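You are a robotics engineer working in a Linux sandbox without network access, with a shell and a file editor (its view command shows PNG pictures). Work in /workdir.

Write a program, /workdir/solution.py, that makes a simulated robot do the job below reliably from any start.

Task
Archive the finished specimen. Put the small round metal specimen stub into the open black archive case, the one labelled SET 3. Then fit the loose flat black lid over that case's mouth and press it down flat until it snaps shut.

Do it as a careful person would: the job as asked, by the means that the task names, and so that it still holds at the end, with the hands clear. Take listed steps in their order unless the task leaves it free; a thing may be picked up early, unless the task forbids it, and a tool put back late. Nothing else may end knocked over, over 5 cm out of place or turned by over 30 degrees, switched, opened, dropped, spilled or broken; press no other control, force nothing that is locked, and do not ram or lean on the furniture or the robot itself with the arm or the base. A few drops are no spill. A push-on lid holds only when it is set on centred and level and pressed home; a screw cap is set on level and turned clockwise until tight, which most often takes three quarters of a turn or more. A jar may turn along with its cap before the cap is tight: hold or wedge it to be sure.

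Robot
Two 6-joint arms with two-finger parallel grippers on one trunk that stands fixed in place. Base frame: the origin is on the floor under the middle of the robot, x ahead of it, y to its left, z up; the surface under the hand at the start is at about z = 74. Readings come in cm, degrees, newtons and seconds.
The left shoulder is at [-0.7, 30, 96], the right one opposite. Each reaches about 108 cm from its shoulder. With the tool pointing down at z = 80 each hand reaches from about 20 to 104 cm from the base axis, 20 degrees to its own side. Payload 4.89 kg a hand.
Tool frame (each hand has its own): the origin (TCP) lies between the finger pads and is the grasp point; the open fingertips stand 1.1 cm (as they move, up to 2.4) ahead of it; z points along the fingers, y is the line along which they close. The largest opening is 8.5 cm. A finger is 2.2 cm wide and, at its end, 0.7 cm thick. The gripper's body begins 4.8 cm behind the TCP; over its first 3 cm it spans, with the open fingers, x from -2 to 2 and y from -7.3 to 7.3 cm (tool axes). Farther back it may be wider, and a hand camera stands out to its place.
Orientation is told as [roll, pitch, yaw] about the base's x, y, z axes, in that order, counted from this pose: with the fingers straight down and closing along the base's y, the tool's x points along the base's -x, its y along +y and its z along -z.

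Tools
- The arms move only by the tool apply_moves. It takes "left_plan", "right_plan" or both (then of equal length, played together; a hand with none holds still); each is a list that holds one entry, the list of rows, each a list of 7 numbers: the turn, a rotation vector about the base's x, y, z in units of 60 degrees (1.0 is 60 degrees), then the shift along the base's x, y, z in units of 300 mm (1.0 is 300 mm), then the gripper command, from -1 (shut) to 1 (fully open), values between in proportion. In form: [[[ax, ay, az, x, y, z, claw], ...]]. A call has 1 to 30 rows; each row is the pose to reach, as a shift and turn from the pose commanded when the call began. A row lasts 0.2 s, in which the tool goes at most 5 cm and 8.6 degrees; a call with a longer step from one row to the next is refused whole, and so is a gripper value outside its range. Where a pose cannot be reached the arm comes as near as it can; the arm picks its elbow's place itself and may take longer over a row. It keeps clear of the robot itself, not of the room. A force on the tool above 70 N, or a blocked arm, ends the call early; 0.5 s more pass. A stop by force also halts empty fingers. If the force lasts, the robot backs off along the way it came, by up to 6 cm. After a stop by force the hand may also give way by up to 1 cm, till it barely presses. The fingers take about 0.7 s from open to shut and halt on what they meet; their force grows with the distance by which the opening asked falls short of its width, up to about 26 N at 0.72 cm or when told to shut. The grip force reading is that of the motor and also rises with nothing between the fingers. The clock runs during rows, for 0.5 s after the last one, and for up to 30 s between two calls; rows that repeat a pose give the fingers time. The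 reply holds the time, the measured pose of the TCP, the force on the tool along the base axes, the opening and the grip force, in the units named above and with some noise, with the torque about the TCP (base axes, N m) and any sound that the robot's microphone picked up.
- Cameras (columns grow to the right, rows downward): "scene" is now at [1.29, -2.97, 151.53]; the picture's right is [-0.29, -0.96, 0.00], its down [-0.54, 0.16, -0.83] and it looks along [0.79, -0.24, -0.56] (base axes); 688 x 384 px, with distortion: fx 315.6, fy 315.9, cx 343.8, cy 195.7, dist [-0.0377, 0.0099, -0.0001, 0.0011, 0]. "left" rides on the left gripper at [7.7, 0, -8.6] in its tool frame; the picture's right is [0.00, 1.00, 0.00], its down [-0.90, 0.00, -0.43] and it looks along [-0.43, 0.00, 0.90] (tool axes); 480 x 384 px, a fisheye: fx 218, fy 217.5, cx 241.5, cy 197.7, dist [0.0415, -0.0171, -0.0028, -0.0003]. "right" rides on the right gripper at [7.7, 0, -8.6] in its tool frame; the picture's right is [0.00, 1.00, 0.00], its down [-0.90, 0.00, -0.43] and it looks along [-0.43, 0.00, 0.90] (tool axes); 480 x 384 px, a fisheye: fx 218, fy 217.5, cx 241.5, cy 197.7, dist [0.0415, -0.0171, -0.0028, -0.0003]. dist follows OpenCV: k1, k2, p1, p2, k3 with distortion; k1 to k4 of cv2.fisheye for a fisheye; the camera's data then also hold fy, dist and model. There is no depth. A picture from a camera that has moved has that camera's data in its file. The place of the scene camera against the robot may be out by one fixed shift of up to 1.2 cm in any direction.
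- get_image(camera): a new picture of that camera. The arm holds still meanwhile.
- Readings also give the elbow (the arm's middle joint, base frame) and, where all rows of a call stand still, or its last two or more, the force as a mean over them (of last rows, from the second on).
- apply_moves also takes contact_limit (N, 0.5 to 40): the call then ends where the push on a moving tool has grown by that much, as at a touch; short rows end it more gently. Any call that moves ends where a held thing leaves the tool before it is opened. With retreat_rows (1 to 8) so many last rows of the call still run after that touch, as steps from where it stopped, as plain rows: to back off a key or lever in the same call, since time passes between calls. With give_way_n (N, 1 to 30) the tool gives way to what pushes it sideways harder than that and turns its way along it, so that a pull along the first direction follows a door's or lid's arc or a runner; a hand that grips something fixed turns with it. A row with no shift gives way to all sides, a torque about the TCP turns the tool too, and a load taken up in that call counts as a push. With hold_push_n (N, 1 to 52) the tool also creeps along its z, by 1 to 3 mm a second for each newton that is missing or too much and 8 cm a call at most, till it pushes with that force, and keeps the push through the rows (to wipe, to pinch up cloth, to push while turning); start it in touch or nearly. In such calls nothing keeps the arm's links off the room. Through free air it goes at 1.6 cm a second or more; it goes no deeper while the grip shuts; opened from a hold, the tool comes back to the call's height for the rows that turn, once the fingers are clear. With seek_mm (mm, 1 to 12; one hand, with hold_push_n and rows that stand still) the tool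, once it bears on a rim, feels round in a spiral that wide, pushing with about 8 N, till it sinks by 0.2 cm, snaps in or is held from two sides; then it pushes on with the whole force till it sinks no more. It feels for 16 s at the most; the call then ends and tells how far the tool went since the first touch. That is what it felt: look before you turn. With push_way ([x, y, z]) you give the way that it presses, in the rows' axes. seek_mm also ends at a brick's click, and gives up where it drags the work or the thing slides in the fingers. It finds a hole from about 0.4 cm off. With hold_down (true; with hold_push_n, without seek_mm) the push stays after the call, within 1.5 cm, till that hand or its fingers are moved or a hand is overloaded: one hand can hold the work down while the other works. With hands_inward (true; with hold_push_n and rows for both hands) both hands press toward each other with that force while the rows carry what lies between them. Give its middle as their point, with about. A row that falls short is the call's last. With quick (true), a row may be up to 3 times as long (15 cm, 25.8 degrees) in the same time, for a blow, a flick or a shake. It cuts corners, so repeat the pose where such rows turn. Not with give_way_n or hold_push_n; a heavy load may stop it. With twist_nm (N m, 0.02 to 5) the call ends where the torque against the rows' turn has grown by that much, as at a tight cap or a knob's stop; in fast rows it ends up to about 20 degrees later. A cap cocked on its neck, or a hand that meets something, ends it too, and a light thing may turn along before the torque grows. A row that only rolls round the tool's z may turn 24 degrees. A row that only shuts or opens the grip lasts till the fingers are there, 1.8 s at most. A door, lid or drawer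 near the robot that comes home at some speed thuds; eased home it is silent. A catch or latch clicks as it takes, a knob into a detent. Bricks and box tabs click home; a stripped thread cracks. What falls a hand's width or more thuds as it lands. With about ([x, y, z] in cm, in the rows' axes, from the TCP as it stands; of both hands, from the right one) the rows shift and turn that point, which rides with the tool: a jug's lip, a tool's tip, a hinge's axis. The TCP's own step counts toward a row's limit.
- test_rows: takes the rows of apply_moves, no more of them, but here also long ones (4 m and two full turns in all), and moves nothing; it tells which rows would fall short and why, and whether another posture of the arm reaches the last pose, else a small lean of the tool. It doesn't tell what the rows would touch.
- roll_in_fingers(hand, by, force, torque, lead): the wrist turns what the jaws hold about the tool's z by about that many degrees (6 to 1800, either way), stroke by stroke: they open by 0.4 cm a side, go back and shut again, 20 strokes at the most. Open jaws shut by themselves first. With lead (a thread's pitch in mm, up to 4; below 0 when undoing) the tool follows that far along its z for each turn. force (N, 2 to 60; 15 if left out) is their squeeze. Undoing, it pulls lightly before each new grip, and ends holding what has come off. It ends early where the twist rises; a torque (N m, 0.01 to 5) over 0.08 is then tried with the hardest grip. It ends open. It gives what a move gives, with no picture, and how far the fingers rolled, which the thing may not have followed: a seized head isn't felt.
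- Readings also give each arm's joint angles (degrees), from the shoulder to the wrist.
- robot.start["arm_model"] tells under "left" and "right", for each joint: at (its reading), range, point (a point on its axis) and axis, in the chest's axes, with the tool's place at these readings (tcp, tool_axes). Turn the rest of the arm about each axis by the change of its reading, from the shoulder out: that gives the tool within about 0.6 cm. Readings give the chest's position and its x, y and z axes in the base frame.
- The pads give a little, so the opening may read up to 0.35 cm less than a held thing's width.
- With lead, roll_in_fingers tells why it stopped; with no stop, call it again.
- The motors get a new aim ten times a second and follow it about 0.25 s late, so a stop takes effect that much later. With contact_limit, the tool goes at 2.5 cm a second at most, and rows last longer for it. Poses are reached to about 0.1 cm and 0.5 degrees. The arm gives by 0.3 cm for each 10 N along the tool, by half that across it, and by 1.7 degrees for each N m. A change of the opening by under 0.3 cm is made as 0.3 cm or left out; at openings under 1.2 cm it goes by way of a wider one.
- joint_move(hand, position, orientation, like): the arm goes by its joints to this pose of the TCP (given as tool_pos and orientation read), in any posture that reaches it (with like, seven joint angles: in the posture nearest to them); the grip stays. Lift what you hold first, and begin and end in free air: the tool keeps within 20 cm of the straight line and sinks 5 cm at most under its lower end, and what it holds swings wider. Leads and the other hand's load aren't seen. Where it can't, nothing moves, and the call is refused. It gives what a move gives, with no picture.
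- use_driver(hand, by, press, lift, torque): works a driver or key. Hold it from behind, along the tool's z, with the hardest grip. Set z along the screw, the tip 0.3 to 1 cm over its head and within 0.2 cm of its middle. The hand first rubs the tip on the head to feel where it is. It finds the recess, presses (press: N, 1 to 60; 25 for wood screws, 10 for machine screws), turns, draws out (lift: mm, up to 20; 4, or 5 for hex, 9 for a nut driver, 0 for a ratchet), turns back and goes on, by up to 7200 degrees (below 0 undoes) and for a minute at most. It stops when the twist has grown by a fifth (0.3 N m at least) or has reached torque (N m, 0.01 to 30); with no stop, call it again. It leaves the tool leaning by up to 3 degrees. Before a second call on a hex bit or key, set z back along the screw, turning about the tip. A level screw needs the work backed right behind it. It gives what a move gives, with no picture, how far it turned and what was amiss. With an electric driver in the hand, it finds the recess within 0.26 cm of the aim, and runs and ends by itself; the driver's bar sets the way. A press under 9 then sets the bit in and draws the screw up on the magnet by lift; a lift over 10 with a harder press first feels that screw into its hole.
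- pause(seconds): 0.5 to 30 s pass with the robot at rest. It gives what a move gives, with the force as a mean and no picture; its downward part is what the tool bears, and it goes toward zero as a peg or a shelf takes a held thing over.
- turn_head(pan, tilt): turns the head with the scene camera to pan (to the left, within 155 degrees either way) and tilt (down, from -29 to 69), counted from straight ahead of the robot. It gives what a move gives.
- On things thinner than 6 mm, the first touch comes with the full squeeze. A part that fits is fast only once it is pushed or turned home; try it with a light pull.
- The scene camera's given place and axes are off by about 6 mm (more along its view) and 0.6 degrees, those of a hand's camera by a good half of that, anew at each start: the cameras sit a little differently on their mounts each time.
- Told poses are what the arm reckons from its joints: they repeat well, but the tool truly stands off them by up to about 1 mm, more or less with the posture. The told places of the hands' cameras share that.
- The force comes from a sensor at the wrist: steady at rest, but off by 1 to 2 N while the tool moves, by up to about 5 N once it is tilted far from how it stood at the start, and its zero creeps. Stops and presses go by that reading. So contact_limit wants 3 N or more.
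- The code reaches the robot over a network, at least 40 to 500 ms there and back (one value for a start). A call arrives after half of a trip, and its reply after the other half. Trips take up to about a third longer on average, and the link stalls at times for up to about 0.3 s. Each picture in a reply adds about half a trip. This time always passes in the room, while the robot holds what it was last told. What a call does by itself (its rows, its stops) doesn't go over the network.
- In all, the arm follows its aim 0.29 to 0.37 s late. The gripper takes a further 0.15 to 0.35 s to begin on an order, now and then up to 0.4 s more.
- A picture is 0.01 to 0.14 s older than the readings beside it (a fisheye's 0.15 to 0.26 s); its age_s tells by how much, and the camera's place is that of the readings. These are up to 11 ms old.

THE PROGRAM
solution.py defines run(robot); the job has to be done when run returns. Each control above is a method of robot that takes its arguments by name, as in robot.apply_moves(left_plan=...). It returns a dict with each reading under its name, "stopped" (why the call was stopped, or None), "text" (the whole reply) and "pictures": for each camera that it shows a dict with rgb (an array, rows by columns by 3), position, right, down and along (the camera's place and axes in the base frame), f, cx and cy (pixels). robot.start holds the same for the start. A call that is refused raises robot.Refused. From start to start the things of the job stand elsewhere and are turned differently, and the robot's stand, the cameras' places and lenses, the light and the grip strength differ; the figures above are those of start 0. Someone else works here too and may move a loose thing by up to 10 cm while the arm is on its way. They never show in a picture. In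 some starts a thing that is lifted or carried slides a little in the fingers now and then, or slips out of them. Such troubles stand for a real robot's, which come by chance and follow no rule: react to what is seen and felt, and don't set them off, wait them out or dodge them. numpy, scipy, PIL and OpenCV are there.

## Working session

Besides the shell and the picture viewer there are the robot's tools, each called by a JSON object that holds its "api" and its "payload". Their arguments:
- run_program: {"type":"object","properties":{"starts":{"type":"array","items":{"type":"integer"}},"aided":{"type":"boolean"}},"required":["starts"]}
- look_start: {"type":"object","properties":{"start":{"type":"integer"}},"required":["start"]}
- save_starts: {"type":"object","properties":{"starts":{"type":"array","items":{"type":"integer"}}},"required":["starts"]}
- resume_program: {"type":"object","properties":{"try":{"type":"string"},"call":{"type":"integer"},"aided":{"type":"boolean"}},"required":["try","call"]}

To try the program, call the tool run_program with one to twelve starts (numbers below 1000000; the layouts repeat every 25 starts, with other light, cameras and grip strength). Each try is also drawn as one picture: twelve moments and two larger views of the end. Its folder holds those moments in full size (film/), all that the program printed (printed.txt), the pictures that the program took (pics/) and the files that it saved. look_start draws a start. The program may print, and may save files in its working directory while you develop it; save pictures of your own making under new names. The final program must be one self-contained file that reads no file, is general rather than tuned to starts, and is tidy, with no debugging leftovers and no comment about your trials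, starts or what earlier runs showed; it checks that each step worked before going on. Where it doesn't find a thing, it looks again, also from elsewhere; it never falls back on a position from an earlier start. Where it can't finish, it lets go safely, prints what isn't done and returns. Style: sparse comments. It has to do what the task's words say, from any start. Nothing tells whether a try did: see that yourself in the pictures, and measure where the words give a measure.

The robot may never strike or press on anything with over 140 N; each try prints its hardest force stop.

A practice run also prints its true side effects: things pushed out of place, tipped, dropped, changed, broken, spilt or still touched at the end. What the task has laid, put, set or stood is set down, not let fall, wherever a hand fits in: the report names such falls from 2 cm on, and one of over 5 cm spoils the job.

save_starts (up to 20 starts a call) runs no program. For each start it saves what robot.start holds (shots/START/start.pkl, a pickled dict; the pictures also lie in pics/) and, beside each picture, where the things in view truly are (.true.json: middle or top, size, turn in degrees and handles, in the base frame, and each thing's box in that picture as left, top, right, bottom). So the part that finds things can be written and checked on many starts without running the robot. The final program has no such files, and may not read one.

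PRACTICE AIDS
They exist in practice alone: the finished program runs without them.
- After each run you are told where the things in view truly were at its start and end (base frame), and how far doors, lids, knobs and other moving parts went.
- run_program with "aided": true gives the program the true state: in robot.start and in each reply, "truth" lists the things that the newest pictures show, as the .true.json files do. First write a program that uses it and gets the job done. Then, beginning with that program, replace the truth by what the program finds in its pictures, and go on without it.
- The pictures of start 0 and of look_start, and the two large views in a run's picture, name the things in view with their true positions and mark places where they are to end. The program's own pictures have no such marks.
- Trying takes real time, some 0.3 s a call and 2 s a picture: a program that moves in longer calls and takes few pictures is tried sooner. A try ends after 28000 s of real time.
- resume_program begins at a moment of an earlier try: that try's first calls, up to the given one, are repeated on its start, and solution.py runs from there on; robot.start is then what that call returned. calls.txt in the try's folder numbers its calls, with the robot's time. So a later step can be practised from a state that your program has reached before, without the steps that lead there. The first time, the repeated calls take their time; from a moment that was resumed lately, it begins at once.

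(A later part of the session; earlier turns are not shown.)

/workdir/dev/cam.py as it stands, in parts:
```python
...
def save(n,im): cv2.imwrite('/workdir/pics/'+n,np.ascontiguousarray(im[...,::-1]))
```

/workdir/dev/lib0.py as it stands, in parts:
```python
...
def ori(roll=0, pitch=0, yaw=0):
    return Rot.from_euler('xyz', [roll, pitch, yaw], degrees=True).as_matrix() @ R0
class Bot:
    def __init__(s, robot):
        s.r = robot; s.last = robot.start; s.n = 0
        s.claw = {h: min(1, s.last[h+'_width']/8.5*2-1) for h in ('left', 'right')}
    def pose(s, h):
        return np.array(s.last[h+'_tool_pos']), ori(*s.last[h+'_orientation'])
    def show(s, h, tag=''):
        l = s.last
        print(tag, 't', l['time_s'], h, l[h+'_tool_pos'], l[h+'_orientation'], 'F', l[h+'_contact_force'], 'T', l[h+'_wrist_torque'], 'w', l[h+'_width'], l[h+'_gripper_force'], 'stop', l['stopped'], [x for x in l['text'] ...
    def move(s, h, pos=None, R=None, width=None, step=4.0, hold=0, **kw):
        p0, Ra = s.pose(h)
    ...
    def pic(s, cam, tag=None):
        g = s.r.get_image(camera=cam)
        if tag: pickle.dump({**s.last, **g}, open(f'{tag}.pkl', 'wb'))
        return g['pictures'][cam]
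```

View /workdir/pics/o.png

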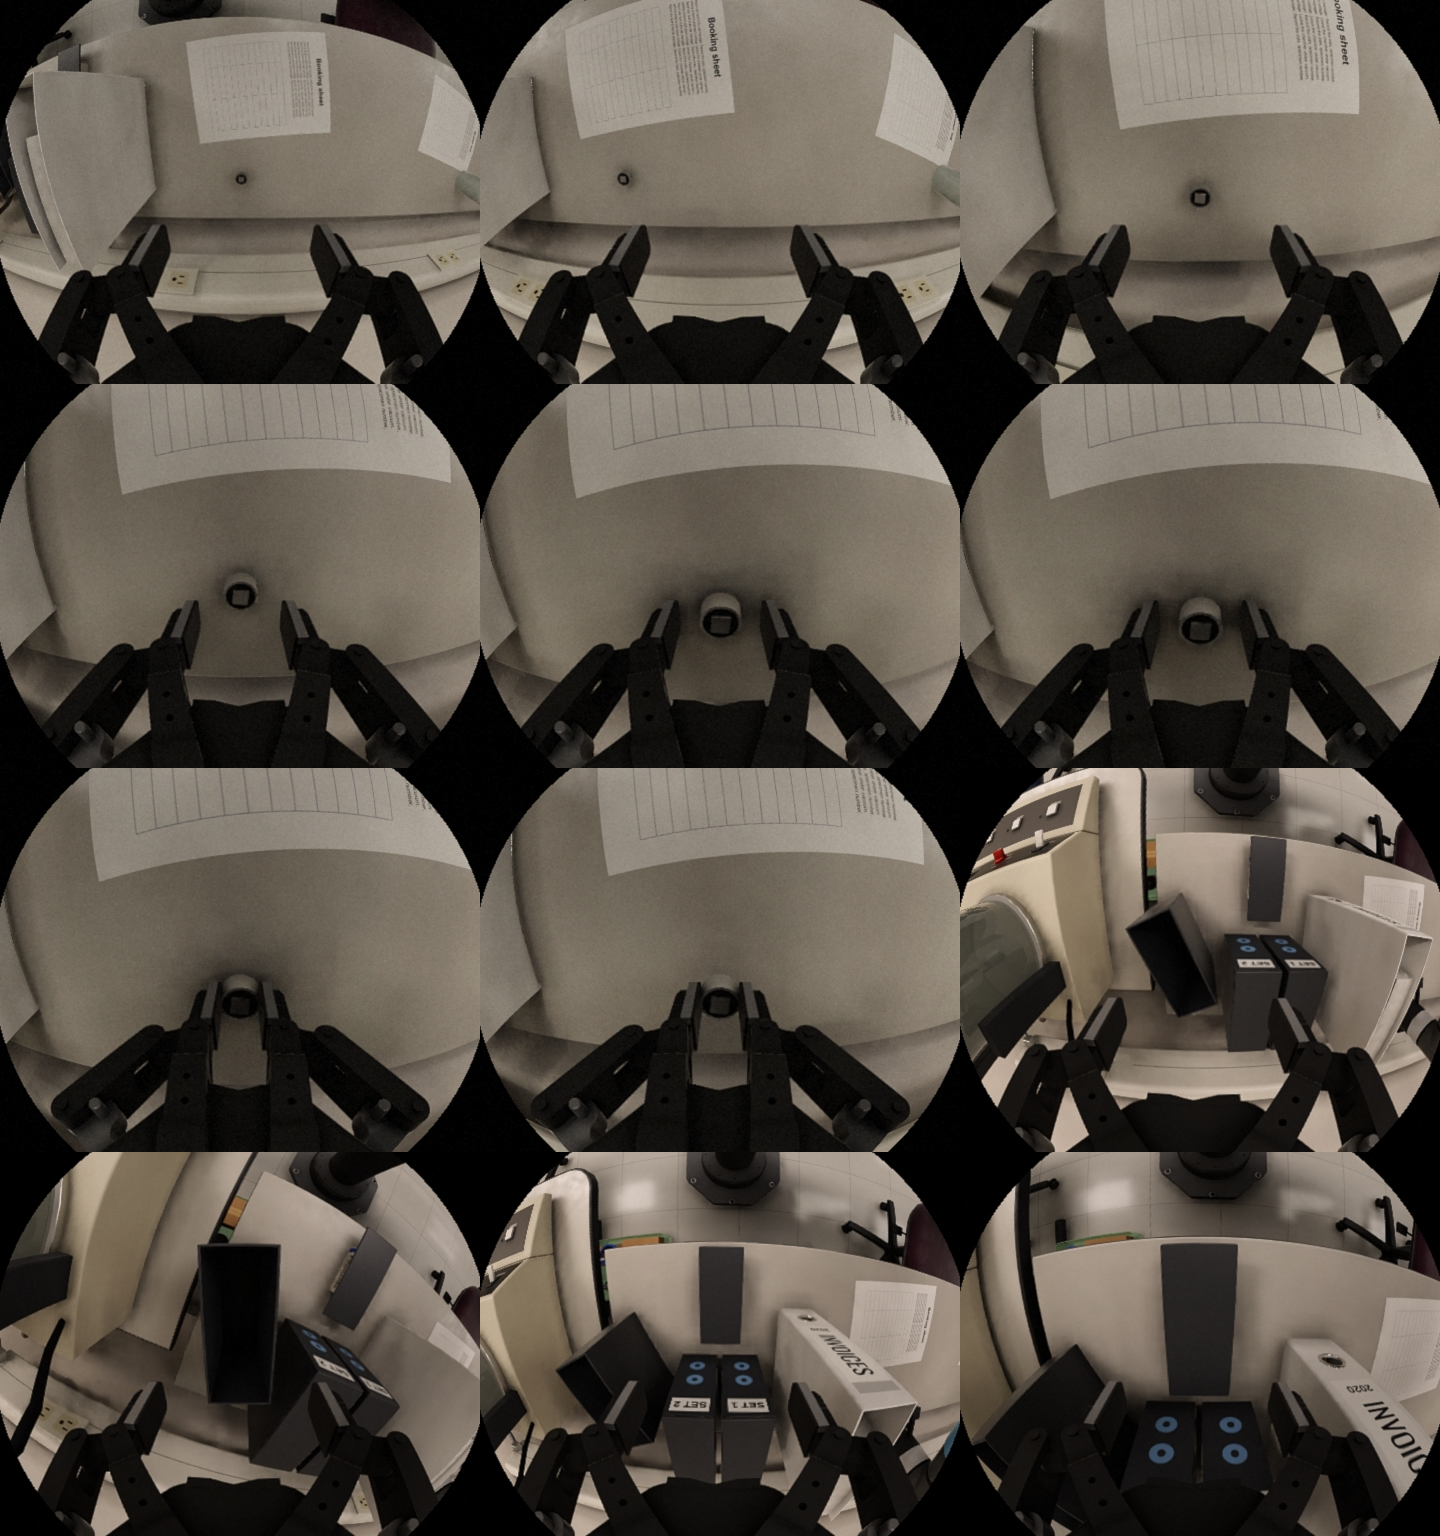

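```bash
cd /workdir/dev && cat > e2.py <<'E'
def run(robot):
    b = Bot(robot)
    b.move('left', [78.7, 32.9, 100], width=5)
    b.move('left', [78.7, 32.9, 76.8])
    b.move('left', width=0, hold=1)
    b.move('left', [78.7, 32.9, 82])
    b.move('left', [50, 30, 82])
    b.move('left', [49.5, 10, 78])
    b.move('left', [49.5, 10, 76.0], step=0.3, contact_limit=4)
    b.move('left', width=4.5, hold=1)
    b.move('left', [49.5, 10, 100])
    b.move('left', [40, 40, 115])
    b.move('right', [49.5, 10, 110], width=5)
    b.move('right', [49.5, 10, 82])
    b.pic('right', 'r1')
    b.move('right', [49.5, 10, 76.8])
    b.move('right', width=0, hold=1)
    b.move('right', [47, 10, 100])
    b.move('right', [52, -15, 100])
    b.move('right', [66.5, -21.8, 100], ori(0,0,-66))
    b.pic('right', 'r2')
    b.move('right', [66.5, -21.8, 92])
    b.move('right', [66.5, -21.8, 82], step=0.4, contact_limit=4)
    b.pic('right', 'r3'); b.pic('scene', 'r4')
    p,_ = b.pose('right')
    b.move('right', p+[0,0,0.4])
    b.move('right', width=3.5, hold=3)
    print(b.last['text'][-300:])
    b.move('right', [66.5, -21.8, 100])
    b.pic('right', 'r5')
    b.move('right', [66.5, -21.8, 103], ori(0,0,24), width=8.5)
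    b.pic('right', 'r6')
    b.move('right', [54, -5, 100], ori(0,0,0))
    b.move('right', [54, -5, 79.25])
    b.pic('right', 'r7')
    b.move('right', width=0, hold=1)
    b.pic('right', 'r8')
    b.move('right', [54, -5, 100])
    b.pic('right', 'r9')
    b.move('right', [66.5, -21.8, 100], ori(0,0,24))
    b.pic('right', 'r10')
    b.move('right', [66.5, -21.8, 95], ori(0,0,24))
    b.pic('right', 'r11')
    b.move('right', [66.5, -21.8, 92], step=0.2, contact_limit=4)
    b.pic('right', 'r12')
E
cat lib0.py e2.py > ../solution.py
```

```text
(no output)
```

{"api": "run_program", "payload": {"starts": [4], "aided": true}}

```text
start 4: the program ran to its end; ended at 71 s after 42 calls; force stops 0; side effects: archive case/cap is still touched; picture: runs/006_start4/film.png
truly, at the start (base frame, cm): specimen stub middle [78.7, 32.9, 74.9], turned 174.0 degrees; slide archive case middle [66.5, -21.8, 83.2], turned 114.0 degrees; sputter coater lid middle [62.8, -54.5, 115.4], turned to -0.0 degrees (shut 0.0, open 88.0); ring binder middle [69.0, 9.5, 88.5], turned -90.0 degrees; sputter coater power switch middle [44.3, -45.0, 88.5], turned to -0.0 degrees (shut 0.0, open 36.0); slide archive case lid middle [75.0, -1.0, 92.7], turned -90.0 degrees; slide archive case lid middle [75.0, -9.2, 92.7], turned -90.0 degrees; sputter coater timer knob middle [44.7, -57.0, 88.0], turned to 0.0 degrees (shut 0.0, open 180.0)
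truly, at the end (base frame, cm): specimen stub middle [66.6, -22.0, 75.2], turned 102.0 degrees; slide archive case middle [66.5, -21.8, 83.2], turned 114.0 degrees; slide archive case lid middle [66.5, -21.8, 92.9], turned -66.0 degrees; slide archive case lid middle [75.0, -9.2, 92.7], turned -90.0 degrees; slide archive case middle [75.0, -9.2, 83.2], turned -90.0 degrees; slide archive case lid middle [75.0, -1.0, 92.7], turned -90.0 degrees; slide archive case middle [75.0, -1.0, 83.2], turned -90.0 degrees; filament box middle [54.0, -5.0, 75.7], turned 0.0 degrees; ring binder middle [69.0, 9.5, 88.5], turned -90.0 degrees; sputter coater power switch middle [44.3, -45.0, 88.5], turned to -0.0 degrees (shut 0.0, open 36.0); sputter coater lid middle [62.8, -54.5, 115.4], turned to -0.0 degrees (shut 0.0, open 88.0); sputter coater pump button middle [36.8, -48.0, 80.7], slid to -0.0 (shut 0.0, open 0.3)
truly, parts that move: sputter coater lid turns from 0 (shut) to 88 (open) degrees: -0 at the start, -0 to -0 on the way, -0 at the end; sputter coater power switch turns from 0 (shut) to 36 (open) degrees: -0 at the start, -0 to -0 on the way, -0 at the end; sputter coater timer knob turns from 0 (shut) to 180 (open) degrees: 0 at the start, 0 to 0 on the way, 0 at the end; plastic tower top drawer slides from 0 (shut) to 260 (open) mm: 0 at the start, 0 to 0 on the way, 0 at the end; sputter coater pump button slides from 0 (shut) to 3 (open) mm: -0 at the start, -0 to -0 on the way, -0 at the end
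 0.0] F [0.3, -0.2, -0.2] T [0.03, 0.04, -0.03] w 2.4 44.6 stop None []
 t 33.8 right [52.06, -15.03, 99.98] [0.0, 0.0, 0.0] F [0.0, 0.3, -0.1] T [-0.04, 0.02, -0.01] w 2.4 44.6 stop None []
 t 36.5 right [66.48, -21.76, 100.01] [0.0, -0.1, -66.0] F [0.0, 0.4, 0.0] T [-0.07, 0.01, -0.01] w 2.4 45.0 stop None []
 t 38.2 right [66.52, -21.76, 92.03] [0.0, -0.1, -66.0] F [0.2, 0.5, -0.3] T [-0.08, 0.03, 0.01] w 2.4 44.8 stop None []
 t 43.4 right [66.51, -21.82, 84.08] [-0.1, -0.2, -66.0] F [-0.1, 0.5, 2.1] T [-0.09, -0.01, -0.01] w 2.4 44.8 stop stopped in row 23 (right hand): the force on the tool changed by as much as was asked; the commanded pose now lies on the row's line, as far along as the tool got []
 t 45.0 right [66.51, -21.83, 84.46] [-0.1, 0.0, -66.0] F [-0.2, 0.1, -0.2] T [0.0, -0.03, -0.02] w 2.4 44.6 stop None []
 t 47.2 right [66.51, -21.83, 84.46] [-0.1, -0.1, -66.0] F [0.1, 0.2, 0.3] T [-0.02, 0.02, -0.01] w 3.48 0.0 stop None []
e: 0.0
right_joint angles: [6.3, 30.2, 0.0, 97.5, 127.7, 90.1, 72.3]
right_elbow: [27.19, -38.89, 132.7]
right joints allow a turn about the tool's z of: [100.0, -240.0]
chest position: [-0.01, -0.01, 96.0]
chest axes: [[1.0, 0.0, 0.0], [0.0, 1.0, 0.0], [0.0, 0.0, 1.0]]
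head pan, tilt: [-13.6, 36.1]
 t 48.9 right [66.53, -21.79, 100.02] [0.0, -0.1, -66.0] F [-0.5, 0.2, -0.2] T [-0.02, -0.07, -0.02] w 3.48 0.0 stop None []
 t 52.4 right [66.46, -21.77, 103.03] [0.0, -0.2, 23.9] F [-0.4, 0.1, 0.3] T [0.0, -0.06, -0.02] w 8.53 0.1 stop None []
 t 54.9 right [53.98, -4.98, 99.96] [0.1, 0.2, 0.2] F [-0.1, -0.2, 0.7] T [0.03, 0.0, 0.0] w 8.53 0.1 stop None []
 t 57.0 right [54.02, -5.01, 79.22] [0.0, 0.4, 0.3] F [0.0, 0.4, 0.5] T [-0.04, -0.02, 0.02] w 8.53 0.0 stop None []
 t 59.8 right [54.02, -5.01, 79.25] [0.1, 0.4, 0.3] F [-0.3, 0.4, 0.7] T [-0.06, -0.03, 0.03] w 7.21 44.4 stop None []
 t 62.1 right [53.99, -5.03, 100.02] [0.1, 0.4, 0.3] F [0.5, -0.1, -0.3] T [0.02, 0.06, -0.02] w 7.21 44.3 stop None []
 t 65.3 right [66.52, -21.81, 99.97] [0.1, 0.0, 23.6] F [-0.1, 0.5, -0.4] T [-0.08, -0.01, 0.01] w 7.21 44.1 stop None []
 t 67.8 right [66.53, -21.82, 95.03] [-0.2, -0.4, 24.1] F [0.3, -0.1, 0.1] T [0.02, 0.05, -0.01] w 7.21 44.2 stop None []
 t 70.1 right [66.53, -21.79, 94.33] [-0.2, -0.3, 24.1] F [0.0, 0.0, 1.7] T [-0.02, 0.07, 0.01] w 7.21 44.7 stop stopped in row 7 (right hand): the force on the tool changed by as much as was asked; the commanded pose now lies on the row's line, as far along as the tool got []
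```

```bash
cd /workdir/dev && head -20 ../runs/006_start4/printed.txt | cut -c1-220; python3 -c "
from cam import *
L=lambda t,c: pickle.load(open(f'../runs/006_start4/{t}.pkl','rb'))['pictures'][c]['rgb']
g=lambda im:(255*(im/255.)**0.6).astype(np.uint8)
a=[g(L(f'r{i}','right')) for i in (2,3,5,6,7,8,9,10,12)]
save('o.png',np.vstack([np.hstack(a[i*3:i*3+3]) for i in range(3)]))
save('o2.png',cv2.resize(g(L('r4','scene'))[100:320,250:470],None,fx=3,fy=3,interpolation=cv2.INTER_CUBIC))
"
```

```text
 t 2.6 left [78.71, 32.9, 99.99] [-0.1, 0.0, 0.0] F [0.7, 0.1, -0.3] T [-0.03, 0.09, 0.01] w 5.04 0.0 stop None []
 t 4.7 left [78.66, 32.85, 76.79] [-0.1, 0.0, 0.0] F [0.3, -0.4, -0.4] T [0.07, 0.04, 0.02] w 5.04 0.0 stop None []
 t 6.5 left [78.65, 32.85, 76.83] [-0.1, -0.1, 0.0] F [0.3, -0.1, 0.1] T [0.02, 0.04, 0.01] w 2.44 45.0 stop None []
 t 7.8 left [78.71, 32.94, 81.96] [-0.1, -0.1, 0.0] F [0.5, -0.2, -0.6] T [0.03, 0.07, -0.02] w 2.44 44.5 stop None []
 t 10.2 left [49.98, 30.01, 82.0] [0.0, -0.1, 0.0] F [0.5, -0.6, -0.7] T [0.09, 0.11, -0.01] w 2.4 45.1 stop None []
 t 12.3 left [49.52, 9.93, 77.96] [-0.1, 0.0, 0.0] F [0.4, 0.4, -0.2] T [-0.06, 0.09, 0.0] w 2.4 44.7 stop None []
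 t 14.1 left [49.62, 10.03, 77.13] [-0.1, -0.1, 0.0] F [0.0, -0.1, 0.6] T [0.04, 0.02, 0.0] w 2.4 44.4 stop stopped in row 6 (left hand): the force on the tool changed by as much as was asked; the commanded pose now lies
 t 15.8 left [49.62, 10.03, 77.14] [-0.1, -0.1, 0.0] F [-0.1, -0.3, -0.2] T [0.04, -0.01, 0.0] w 4.48 0.1 stop None []
 t 17.8 left [49.45, 9.98, 99.99] [-0.1, -0.1, 0.0] F [0.0, 0.0, -0.5] T [0.0, 0.02, 0.01] w 4.48 0.1 stop None []
 t 20.5 left [39.99, 39.98, 115.0] [-0.2, -0.2, 0.0] F [0.5, -0.2, -0.6] T [0.04, 0.07, -0.02] w 4.48 0.1 stop None []
 t 23.7 right [49.52, 10.02, 110.0] [0.0, 0.0, 0.0] F [0.3, 0.0, 0.7] T [0.0, 0.02, 0.0] w 5.04 0.1 stop None []
 t 26.1 right [49.5, 9.93, 82.01] [0.0, 0.0, 0.0] F [0.6, 0.2, 0.6] T [-0.02, 0.08, 0.01] w 5.04 0.2 stop None []
 t 27.6 right [49.44, 10.04, 76.82] [0.0, 0.0, 0.0] F [-0.2, 0.4, 0.2] T [-0.06, -0.03, 0.01] w 5.04 0.0 stop None []
 t 29.5 right [49.47, 10.06, 76.81] [0.0, 0.0, 0.0] F [0.1, -0.1, 0.7] T [0.0, 0.02, 0.01] w 2.44 44.4 stop None []
 t 31.6 right [46.96, 9.96, 100.01] [0.0, 0.0, 0.0] F [0.3, -0.2, -0.2] T [0.03, 0.04, -0.03] w 2.4 44.6 stop None []
 t 33.8 right [52.06, -15.03, 99.98] [0.0, 0.0, 0.0] F [0.0, 0.3, -0.1] T [-0.04, 0.02, -0.01] w 2.4 44.6 stop None []
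 t 36.5 right [66.48, -21.76, 100.01] [0.0, -0.1, -66.0] F [0.0, 0.4, 0.0] T [-0.07, 0.01, -0.01] w 2.4 45.0 stop None []
 t 38.2 right [66.52, -21.76, 92.03] [0.0, -0.1, -66.0] F [0.2, 0.5, -0.3] T [-0.08, 0.03, 0.01] w 2.4 44.8 stop None []
 t 43.4 right [66.51, -21.82, 84.08] [-0.1, -0.2, -66.0] F [-0.1, 0.5, 2.1] T [-0.09, -0.01, -0.01] w 2.4 44.8 stop stopped in row 23 (right hand): the force on the tool changed by as much as was asked; the commanded pos
 t 45.0 right [66.51, -21.83, 84.46] [-0.1, 0.0, -66.0] F [-0.2, 0.1, -0.2] T [0.0, -0.03, -0.02] w 2.4 44.6 stop None []
```

View /workdir/pics/o.png

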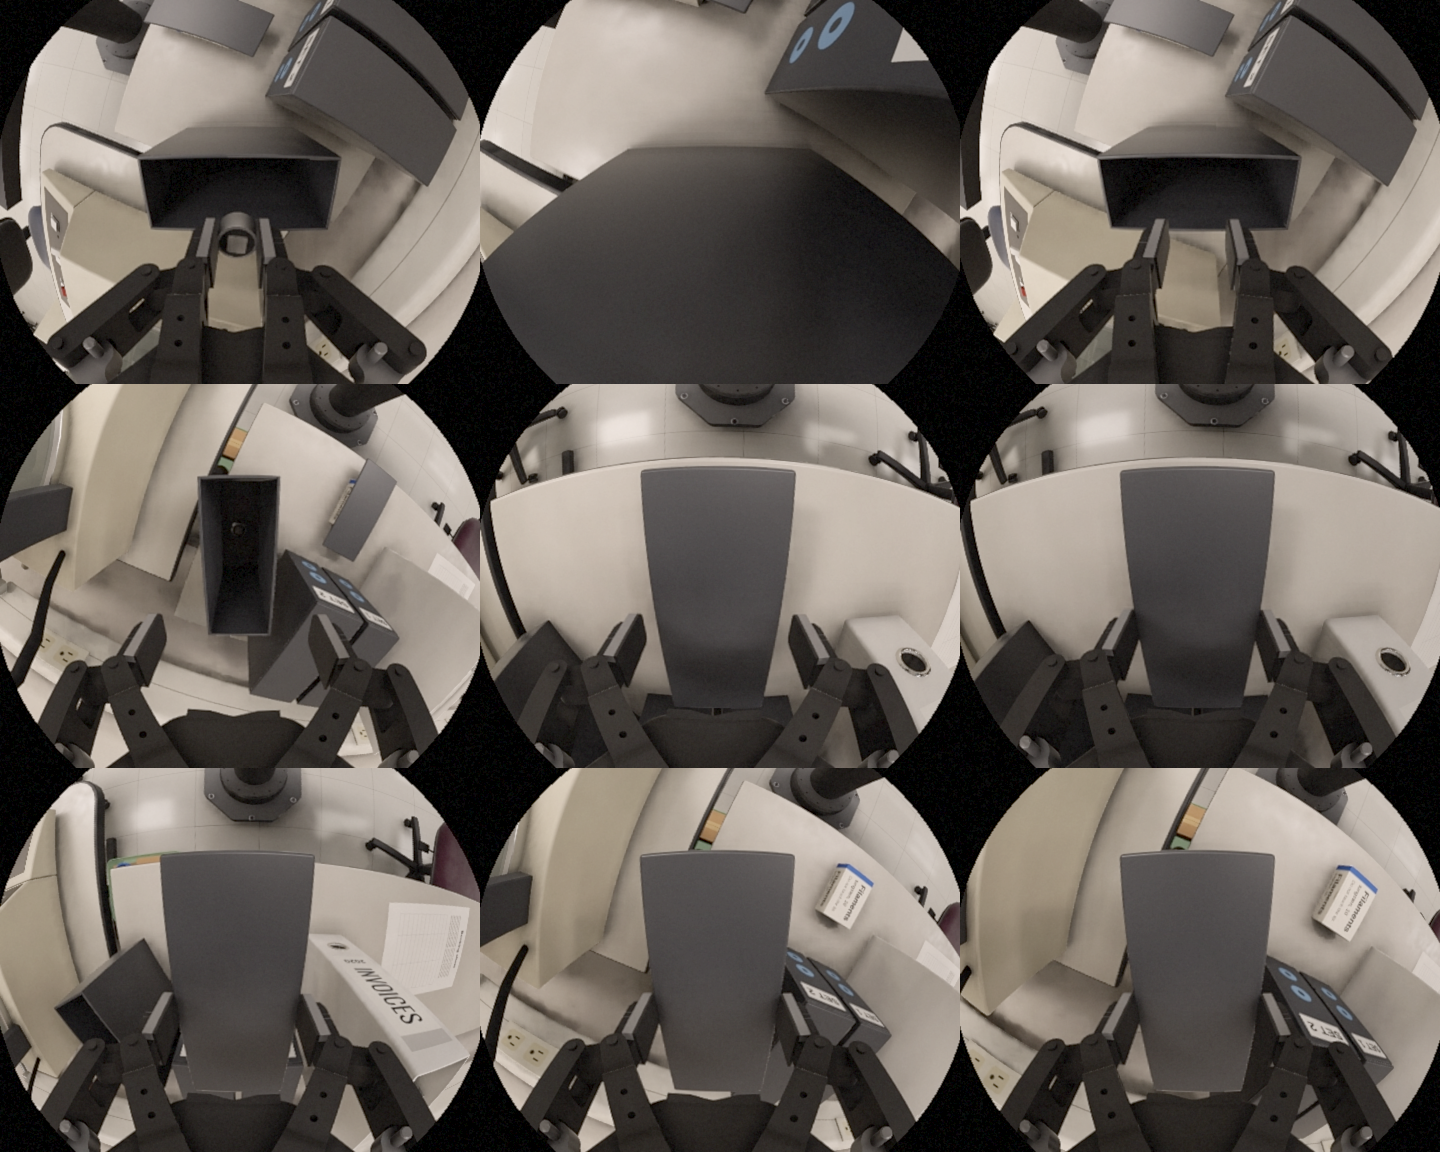

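View /workdir/pics/o2.png

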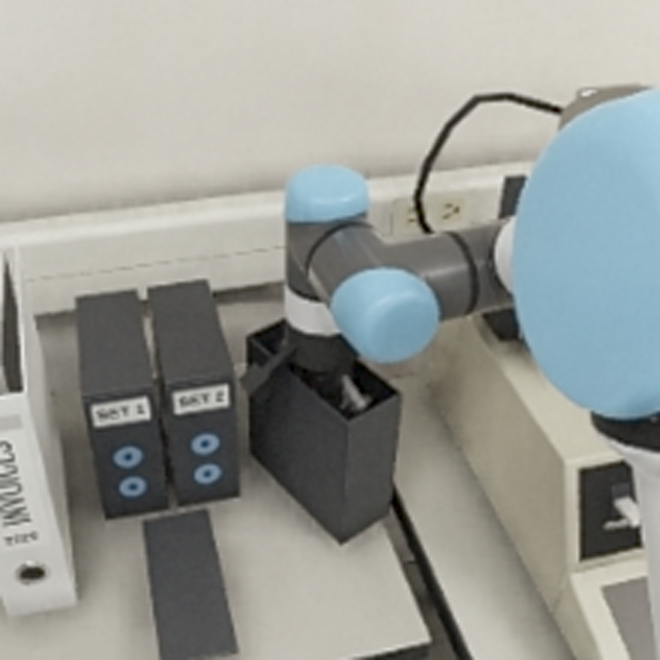

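```bash
cd /workdir/dev && cat ../runs/006_start4/calls.txt | tail -16 | cut -c1-150; python3 - <<'E'
s=open('lib0.py').read()
s=s.replace("""'stop', l['stopped'], [x for x in l['text'].split('\\n') if 'sound' in x.lower() or 'heard' in x.lower()])""","""(l['stopped'] or '')[:60], [x for x in l['text'].split('\\n') if not x.startswith(('left','right','chest','head pan','time_s','stopped in'))])""")
s=s.replace("s.claw = {h: min(1, s.last[h+'_width']/8.5*2-1) for","s.claw = {h: -1 if s.last[h+'_gripper_force']>10 else min(1, s.last[h+'_width']/8.5*2-1) for")
open('lib0.py','w').write(s)
E
cat > e3.py <<'E'
def run(robot):
    b = Bot(robot)
    b.show('right')
    b.move('right', width=7.7, hold=1)
    b.pic('right', 'r1')
    p,R = b.pose('right')
    b.move('right', p+[0,0,4])
    b.move('right', width=0, hold=1)
    b.pic('right', 'r2')
    b.move('right', p-[0,0,1], step=0.2, contact_limit=3)
    for f in (5,8,11,14,17,20,24,28,32,36,40):
        b.move('right', hold=3, hold_push_n=f)
        print([t['centre'] for t in b.r.get_image(camera='right')['truth'] if 'case lid' in t['name']] if f in (5,40) else '')
    b.move('right', p+[0,0,8], width=8.5)
    b.pic('right', 'r3')
E
cat lib0.py e3.py > ../solution.py
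```

```text
27 49.1 s get_image
28 52.4 s apply_moves
29 52.6 s get_image
30 54.9 s apply_moves
31 57.0 s apply_moves
32 57.1 s get_image
33 59.8 s apply_moves
34 59.9 s get_image
35 62.1 s apply_moves
36 62.2 s get_image
37 65.3 s apply_moves
38 65.5 s get_image
39 67.8 s apply_moves
40 68.0 s get_image
41 70.1 s apply_moves
42 70.3 s get_image
```

{"api": "resume_program", "payload": {"try": "006_start4", "call": 41, "aided": true}}

```text
start 4: the program ran to its end; ended at 100 s after 21 calls; force stops 0; side effects: none; picture: runs/007_start4/film.png
truly, at the start (base frame, cm): specimen stub middle [78.7, 32.9, 74.9], turned 174.0 degrees; slide archive case middle [66.5, -21.8, 83.2], turned 114.0 degrees; sputter coater lid middle [62.8, -54.5, 115.4], turned to -0.0 degrees (shut 0.0, open 88.0); ring binder middle [69.0, 9.5, 88.5], turned -90.0 degrees; sputter coater power switch middle [44.3, -45.0, 88.5], turned to -0.0 degrees (shut 0.0, open 36.0); slide archive case lid middle [75.0, -1.0, 92.7], turned -90.0 degrees; slide archive case lid middle [75.0, -9.2, 92.7], turned -90.0 degrees; sputter coater timer knob middle [44.7, -57.0, 88.0], turned to 0.0 degrees (shut 0.0, open 180.0)
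truly, at the end (base frame, cm): specimen stub middle [66.6, -22.0, 75.2], turned 102.0 degrees; slide archive case middle [66.5, -21.8, 83.2], turned 114.0 degrees; slide archive case lid middle [66.5, -21.8, 92.7], turned -66.0 degrees; slide archive case lid middle [75.0, -9.2, 92.7], turned -90.0 degrees; slide archive case middle [75.0, -9.2, 83.2], turned -90.0 degrees; slide archive case lid middle [75.0, -1.0, 92.7], turned -90.0 degrees; slide archive case middle [75.0, -1.0, 83.2], turned -90.0 degrees; filament box middle [54.0, -5.0, 75.7], turned 0.0 degrees; ring binder middle [69.0, 9.5, 88.5], turned -90.0 degrees; sputter coater power switch middle [44.3, -45.0, 88.5], turned to -0.0 degrees (shut 0.0, open 36.0); sputter coater lid middle [62.8, -54.5, 115.4], turned to -0.0 degrees (shut 0.0, open 88.0); sputter coater pump button middle [36.8, -48.0, 80.7], slid to -0.0 (shut 0.0, open 0.3)
truly, parts that move: sputter coater lid turns from 0 (shut) to 88 (open) degrees: -0 at the start, -0 to -0 on the way, -0 at the end; sputter coater power switch turns from 0 (shut) to 36 (open) degrees: -0 at the start, -0 to -0 on the way, -0 at the end; sputter coater timer knob turns from 0 (shut) to 180 (open) degrees: 0 at the start, 0 to 0 on the way, 0 at the end; plastic tower top drawer slides from 0 (shut) to 260 (open) mm: 0 at the start, 0 to 0 on the way, 0 at the end; sputter coater pump button slides from 0 (shut) to 3 (open) mm: -0 at the start, -0 to -0 on the way, -0 at the end
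 t 70.1 right [66.52, -21.81, 94.32] [-0.2, -0.3, 24.1] F [0.0, 0.0, 1.7] T [-0.02, 0.07, 0.01] w 7.21 45.1 stopped in row 7 (right hand): the force on the tool changed []
 t 71.6 right [66.52, -21.81, 94.32] [-0.2, -0.3, 24.1] F [0.1, 0.0, 0.5] T [0.0, 0.01, 0.0] w 7.75 0.1  []
 t 72.9 right [66.45, -21.79, 98.31] [-0.2, -0.4, 24.1] F [0.1, -0.5, -0.1] T [0.08, 0.02, -0.02] w 7.75 0.0  []
 t 74.9 right [66.45, -21.78, 98.32] [-0.2, -0.3, 24.1] F [0.2, -0.6, 0.2] T [0.09, 0.03, -0.01] w 0.0 36.3  []
 t 79.2 right [66.55, -21.8, 95.54] [-0.2, -0.3, 24.1] F [0.1, 0.6, 1.3] T [-0.07, 0.0, 0.0] w 0.0 36.5 stopped in row 17 (right hand): the force on the tool change []
 t 80.9 right [66.56, -21.8, 95.53] [-0.2, -0.3, 24.1] F [0.0, 0.6, 4.4] T [-0.11, 0.07, 0.0] w 0.0 34.6  []
[[66.5, -21.8, 92.8], [75.0, -9.2, 92.7], [75.0, -1.0, 92.7]]
 t 82.8 right [66.54, -21.79, 95.52] [-0.3, -0.4, 24.1] F [1.2, 0.2, 6.6] T [-0.11, 0.09, 0.0] w 0.0 35.0  []

 t 84.5 right [66.57, -21.77, 95.51] [-0.3, -0.4, 24.1] F [-0.5, 0.4, 10.8] T [-0.11, 0.1, 0.0] w 0.0 34.5  []

 t 86.1 right [66.57, -21.76, 95.51] [-0.3, -0.5, 24.0] F [0.1, 0.0, 12.9] T [-0.14, 0.1, 0.0] w 0.0 34.8  []

 t 87.8 right [66.56, -21.78, 95.39] [-0.3, -0.3, 24.1] F [-2.4, 0.1, 15.4] T [-0.15, 0.21, 0.01] w 0.0 35.3  ['heard: snap']

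 t 89.5 right [66.56, -21.77, 95.39] [-0.3, -0.3, 24.1] F [-3.6, -0.2, 21.7] T [-0.16, 0.26, 0.02] w 0.0 34.6  []

 t 91.1 right [66.56, -21.77, 95.38] [-0.3, -0.3, 24.1] F [-3.9, -0.1, 23.7] T [-0.18, 0.3, 0.01] w 0.0 34.6  []

 t 92.8 right [66.56, -21.77, 95.38] [-0.4, -0.4, 24.1] F [-4.7, -0.3, 27.9] T [-0.19, 0.32, 0.01] w 0.0 35.1  []

 t 94.4 right [66.56, -21.77, 95.38] [-0.4, -0.4, 24.1] F [-5.6, -0.6, 32.3] T [-0.2, 0.34, 0.0] w 0.0 34.9  []

 t 96.1 right [66.56, -21.77, 95.38] [-0.4, -0.4, 24.1] F [-6.5, -1.1, 36.3] T [-0.16, 0.38, 0.01] w 0.0 34.6  []

 t 97.7 right [66.56, -21.77, 95.38] [-0.4, -0.4, 24.1] F [-7.1, -0.9, 38.1] T [-0.21, 0.35, 0.01] w 0.0 34.7  []
[[66.5, -21.8, 92.7], [75.0, -9.2, 92.7], [75.0, -1.0, 92.7]]
 t 99.9 right [66.48, -21.83, 100.52] [-0.1, 0.0, 24.1] F [-0.4, -0.3, 0.1] T [0.05, -0.07, -0.02] w 8.53 0.0  []
```

```bash
cd /workdir/dev && cat > e4.py <<'E'
def run(robot):
    b = Bot(robot)
    C = np.array([66.5,-21.8,0]); u=np.array([np.cos(np.radians(24)),np.sin(np.radians(24)),0]); v=np.array([-u[1],u[0],0])
    show=b.show; b.show=lambda *a:None
    def lid(): 
        return [(t['centre'],t['yaw'],t['tilt']) for t in b.r.get_image(camera='right')['truth'] if 'case lid' in t['name'] and abs(t['centre'][1]+21.8)<4]
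    for du,dv,dy in TESTS:
        P=C+du*u+dv*v; R=ori(0,0,24+dy)
        b.move('right', P+[0,0,95.3], R); b.move('right', P+[0,0,95.3], R)
        b.move('right', P+[0,0,93.5], R, step=0.2, contact_limit=3)
        z=b.pose('right')[0][2]
        b.move('right', width=7.7, hold=1)
        b.move('right', P+[0,0,96.5]); b.move('right', width=0, hold=1)
        l0=lid()
        b.move('right', P+[0,0,94], step=0.2, contact_limit=3)
        z1=b.pose('right')[0][2]
        b.move('right', hold=8, hold_push_n=35)
        print((du,dv,dy),'set z',z,'touch',z1,l0,'pressed',b.pose('right')[0][2],b.last['right_contact_force'],b.last.get('heard'),lid())
        if 'snap' in b.last['text']: break
        b.move('right', P+[0,0,97], R); b.move('right', width=8.5, hold=1)
        b.move('right', P+[0,0,z], R); b.move('right', width=0, hold=1); b.move('right', P+[0,0,96], R)
    b.move('right', P+[0,0,102], R)
TESTS=[(1.2,0,0),(0,1.0,0),(0,0,8),(.8,0,0),(0,.7,0),(0,0,5),(.55,0,0),(0,.5,0),(0,0,3),(.4,0,0),(0,.35,0),(0,0,2),(.25,0,0),(0,.2,0),(0,0,1),(0,0,0)]
E
cat lib0.py e4.py > ../solution.py
```

```text
(no output)
```

{"api": "resume_program", "payload": {"try": "006_start4", "call": 39, "aided": true}}

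```text
start 4: the program ran to its end; ended at 438 s after 241 calls; force stops 0; side effects: none; picture: runs/008_start4/film.png
truly, at the start (base frame, cm): specimen stub middle [78.7, 32.9, 74.9], turned 174.0 degrees; slide archive case middle [66.5, -21.8, 83.2], turned 114.0 degrees; sputter coater lid middle [62.8, -54.5, 115.4], turned to -0.0 degrees (shut 0.0, open 88.0); ring binder middle [69.0, 9.5, 88.5], turned -90.0 degrees; sputter coater power switch middle [44.3, -45.0, 88.5], turned to -0.0 degrees (shut 0.0, open 36.0); slide archive case lid middle [75.0, -1.0, 92.7], turned -90.0 degrees; slide archive case lid middle [75.0, -9.2, 92.7], turned -90.0 degrees; sputter coater timer knob middle [44.7, -57.0, 88.0], turned to 0.0 degrees (shut 0.0, open 180.0)
truly, at the end (base frame, cm): specimen stub middle [69.3, -24.5, 75.4], turned 110.0 degrees; slide archive case middle [69.2, -23.3, 83.5], turned 115.0 degrees; slide archive case lid middle [75.0, -9.0, 92.7], turned -91.0 degrees; slide archive case lid middle [75.0, -1.0, 92.7], turned -90.0 degrees; slide archive case middle [75.0, -9.0, 83.2], turned -91.0 degrees; slide archive case lid middle [61.2, -19.8, 74.3], turned 119.0 degrees; slide archive case middle [75.0, -1.0, 83.2], turned -90.0 degrees; filament box middle [54.0, -5.0, 75.7], turned 0.0 degrees; ring binder middle [69.0, 9.5, 88.5], turned -90.0 degrees; sputter coater power switch middle [44.3, -45.0, 88.5], turned to -0.0 degrees (shut 0.0, open 36.0); sputter coater lid middle [62.8, -54.5, 115.4], turned to -0.0 degrees (shut 0.0, open 88.0); sputter coater pump button middle [36.8, -48.0, 80.7], slid to -0.0 (shut 0.0, open 0.3)
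truly, parts that move: sputter coater lid turns from 0 (shut) to 88 (open) degrees: -0 at the start, -0 to -0 on the way, -0 at the end; sputter coater power switch turns from 0 (shut) to 36 (open) degrees: -0 at the start, -0 to -0 on the way, -0 at the end; sputter coater timer knob turns from 0 (shut) to 180 (open) degrees: 0 at the start, 0 to 0 on the way, 0 at the end; plastic tower top drawer slides from 0 (shut) to 260 (open) mm: 0 at the start, 0 to 0 on the way, 0 at the end; sputter coater pump button slides from 0 (shut) to 3 (open) mm: -0 at the start, -0 to -0 on the way, -0 at the end
(1.2, 0, 0) set z 94.18 touch 95.39 [([67.6, -21.4, 92.7], -66.0, 0)] pressed 95.37 [-6.4, -2.2, 36.1] None [([67.6, -21.4, 92.7], -66.0, 0)]
(0, 1.0, 0) set z 94.18 touch 95.41 [([66.0, -20.9, 92.7], -66.0, 0)] pressed 95.39 [-6.0, -1.5, 34.3] None [([66.0, -20.9, 92.7], -66.0, 0)]
(0, 0, 8) set z 93.5 touch 94.81 [([61.7, -20.3, 74.3], 121.0, 180)] pressed 94.77 [-6.1, -1.0, 34.9] None [([61.7, -20.3, 74.3], 121.0, 180)]
(0.8, 0, 0) set z 94.07 touch 93.97 [([61.6, -20.2, 74.3], 122.0, 180)] pressed 91.42 [-6.0, 3.7, 33.3] None [([61.6, -20.3, 74.4], 122.0, 177)]
(0, 0.7, 0) set z 94.29 touch 94.81 [([61.5, -20.2, 74.3], 121.0, 180)] pressed 94.77 [-4.8, 1.8, 33.6] None [([61.6, -20.3, 74.5], 121.0, 176)]
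(0, 0, 5) set z 94.28 touch 94.02 [([61.6, -20.3, 74.3], 122.0, 180)] pressed 90.88 [-4.5, 0.0, 35.0] None [([61.6, -20.3, 74.3], 122.0, 180)]
(0.55, 0, 0) set z 95.02 touch 95.37 [([60.9, -19.8, 74.3], 119.0, 180)] pressed 94.73 [-4.4, 4.0, 35.0] None [([61.0, -19.9, 74.3], 119.0, 180)]
(0, 0.5, 0) set z 95.19 touch 95.41 [([60.9, -19.9, 74.3], 119.0, 180)] pressed 95.37 [-3.7, 0.9, 33.7] None [([61.0, -19.9, 74.3], 119.0, 180)]
(0, 0, 3) set z 95.44 touch 95.4 [([61.0, -19.8, 74.3], 119.0, 180)] pressed 95.32 [-4.0, 0.2, 33.5] None [([61.1, -19.8, 74.5], 119.0, 176)]
(0.4, 0, 0) set z 95.42 touch 95.46 [([61.0, -19.8, 74.3], 119.0, 180)] pressed 95.37 [-6.1, 2.6, 34.3] None [([61.0, -19.8, 74.3], 119.0, 180)]
(0, 0.35, 0) set z 95.38 touch 95.43 [([61.0, -19.8, 74.3], 119.0, 180)] pressed 95.35 [-6.7, 1.6, 34.8] None [([61.0, -19.8, 74.3], 119.0, 180)]
(0, 0, 2) set z 95.44 touch 95.4 [([61.0, -19.8, 74.3], 119.0, 180)] pressed 95.33 [-5.7, 1.4, 34.6] None [([61.1, -19.8, 74.3], 119.0, 180)]
(0.25, 0, 0) set z 95.39 touch 95.42 [([61.1, -19.8, 74.3], 119.0, 180)] pressed 95.3 [-6.8, 1.5, 34.1] None [([61.2, -19.8, 74.3], 119.0, 180)]
(0, 0.2, 0) set z 95.37 touch 95.37 [([61.1, -19.8, 74.3], 119.0, 180)] pressed 95.3 [-5.8, 1.1, 33.8] None [([61.2, -19.8, 74.3], 119.0, 180)]
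(0, 0, 1) set z 94.79 touch 95.42 [([61.1, -19.7, 74.3], 119.0, 180)] pressed 95.34 [-7.6, 2.5, 36.4] None [([61.2, -19.7, 74.3], 119.0, 180)]
(0, 0, 0) set z 95.29 touch 95.45 [([61.2, -19.8, 74.3], 119.0, 180)] pressed 95.34 [-7.0, 2.8, 34.3] None [([61.2, -19.8, 74.3], 119.0, 180)]
```

```bash
cd /workdir/runs/008_start4; ls film; sed -n 1,60p calls.txt | tr '\n' ';' | cut -c1-1500; ls pics | head -30; cd /workdir/dev; python3 -c "
from cam import *
import glob
g=lambda im:(255*(im/255.)**0.6).astype(np.uint8)
f=sorted(glob.glob('../runs/008_start4/pics/*right.png'))
print(f[:20])
"
```

```text
00_0s.png
01_24s.png
02_49s.png
03_72s.png
04_97s.png
05_122s.png
06_147s.png
07_185s.png
08_232s.png
09_291s.png
10_363s.png
11_438s.png
1 2.6 s apply_moves;2 4.7 s apply_moves;3 6.5 s apply_moves;4 7.8 s apply_moves;5 10.2 s apply_moves;6 12.3 s apply_moves;7 14.1 s apply_moves;8 15.8 s apply_moves;9 17.8 s apply_moves;10 20.5 s apply_moves;11 23.7 s apply_moves;12 26.1 s apply_moves;13 26.3 s get_image;14 27.6 s apply_moves;15 29.5 s apply_moves;16 31.6 s apply_moves;17 33.8 s apply_moves;18 36.5 s apply_moves;19 36.6 s get_image;20 38.2 s apply_moves;21 43.4 s apply_moves;22 43.6 s get_image;23 43.8 s get_image;24 45.0 s apply_moves;25 47.2 s apply_moves;26 48.9 s apply_moves;27 49.1 s get_image;28 52.4 s apply_moves;29 52.6 s get_image;30 54.9 s apply_moves;31 57.0 s apply_moves;32 57.1 s get_image;33 59.8 s apply_moves;34 59.9 s get_image;35 62.1 s apply_moves;36 62.2 s get_image;37 65.3 s apply_moves;38 65.5 s get_image;39 67.8 s apply_moves;40 68.8 s apply_moves;41 69.9 s apply_moves;42 72.3 s apply_moves;43 73.8 s apply_moves;44 74.8 s apply_moves;45 76.9 s apply_moves;46 77.0 s get_image;47 79.5 s apply_moves;48 82.1 s apply_moves;49 82.3 s get_image;50 83.5 s apply_moves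;51 86.1 s apply_moves;52 87.2 s apply_moves;53 89.8 s apply_moves;54 90.8 s apply_moves;55 91.9 s apply_moves;56 92.9 s apply_moves;57 95.3 s apply_moves;58 97.0 s apply_moves;59 98.0 s apply_moves;60 100.3 s apply_moves;
059_right.json
059_right.png
063_right.json
063_right.png
078_right.json
078_right.png
082_right.json
082_right.png
097_right.json
097_right.png
101_right.json
101_right.png
115_right.json
115_right.png
119_right.json
119_right.png
133_right.json
133_right.png
136_right.json
136_right.png
150_right.json
150_right.png
154_right.json
154_right.png
167_right.json
167_right.png
170_right.json
170_right.png
184_right.json
184_right.png
['../runs/008_start4/pics/059_right.png', '../runs/008_start4/pics/063_right.png', '../runs/008_start4/pics/078_right.png', '../runs/008_start4/pics/082_right.png', '../runs/008_start4/pics/097_right.png', '../runs/008_start4/pics/101_right.png', '../runs/008_start4/pics/115_right.png', '../runs/008_start4/pics/119_right.png', '../runs/008_start4/pics/133_right.png', '../runs/008_start4/pics/136_right.png', '../runs/008_start4/pics/150_right.png', '../runs/008_start4/pics/154_right.png', '../runs/008_start4/pics/167_right.png', '../runs/008_start4/pics/170_right.png', '../runs/008_start4/pics/184_right.png', '../runs/008_start4/pics/187_right.png', '../runs/008_start4/pics/200_right.png', '../runs/008_start4/pics/204_right.png', '../runs/008_start4/pics/217_right.png', '../runs/008_start4/pics/220_right.png']
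```

View /workdir/runs/008_start4/film.png

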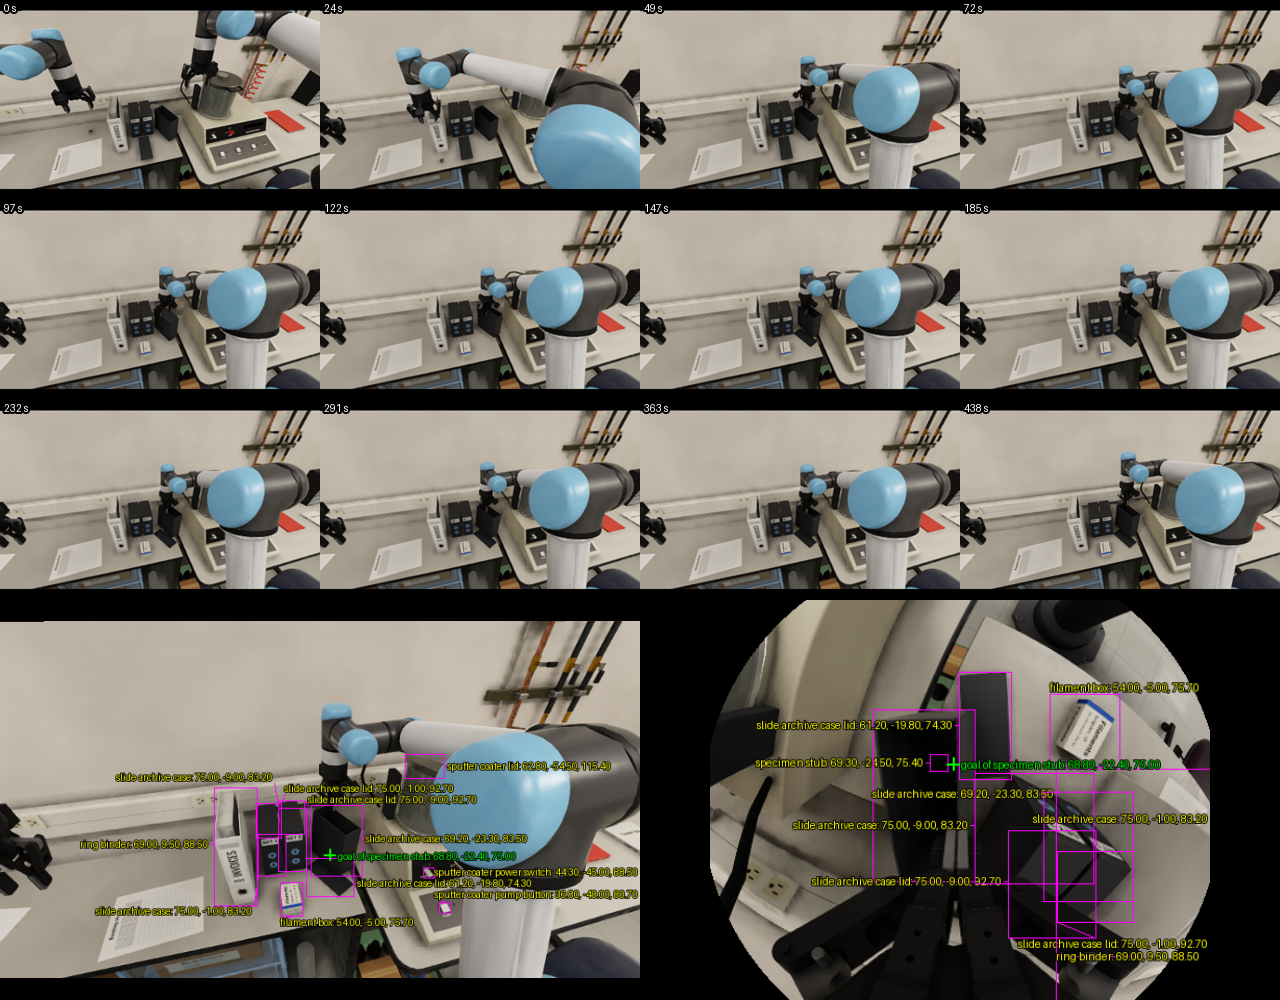

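```bash
cd /workdir/dev; sed -n 61,82p ../runs/008_start4/calls.txt | tr '\n' ';'; python3 -c "
from cam import *
g=lambda im:(255*(im/255.)**0.6).astype(np.uint8)
a=[g(cv2.imread(f'../runs/008_start4/pics/{n}_right.png')[...,::-1]) for n in ('059','082','097')]
save('o.png',np.hstack(a))
"
```

```text
61 100.4 s get_image;62 102.8 s apply_moves;63 105.5 s apply_moves;64 105.6 s get_image;65 106.8 s apply_moves;66 109.0 s apply_moves;67 110.1 s apply_moves;68 116.1 s apply_moves;69 117.2 s apply_moves;70 118.5 s apply_moves;71 119.5 s apply_moves;72 122.4 s apply_moves;73 124.6 s apply_moves;74 125.7 s apply_moves;75 127.9 s apply_moves;76 128.1 s get_image;77 131.1 s apply_moves;78 133.8 s apply_moves;79 133.9 s get_image;80 135.4 s apply_moves;81 137.6 s apply_moves;82 138.7 s apply_moves;
```

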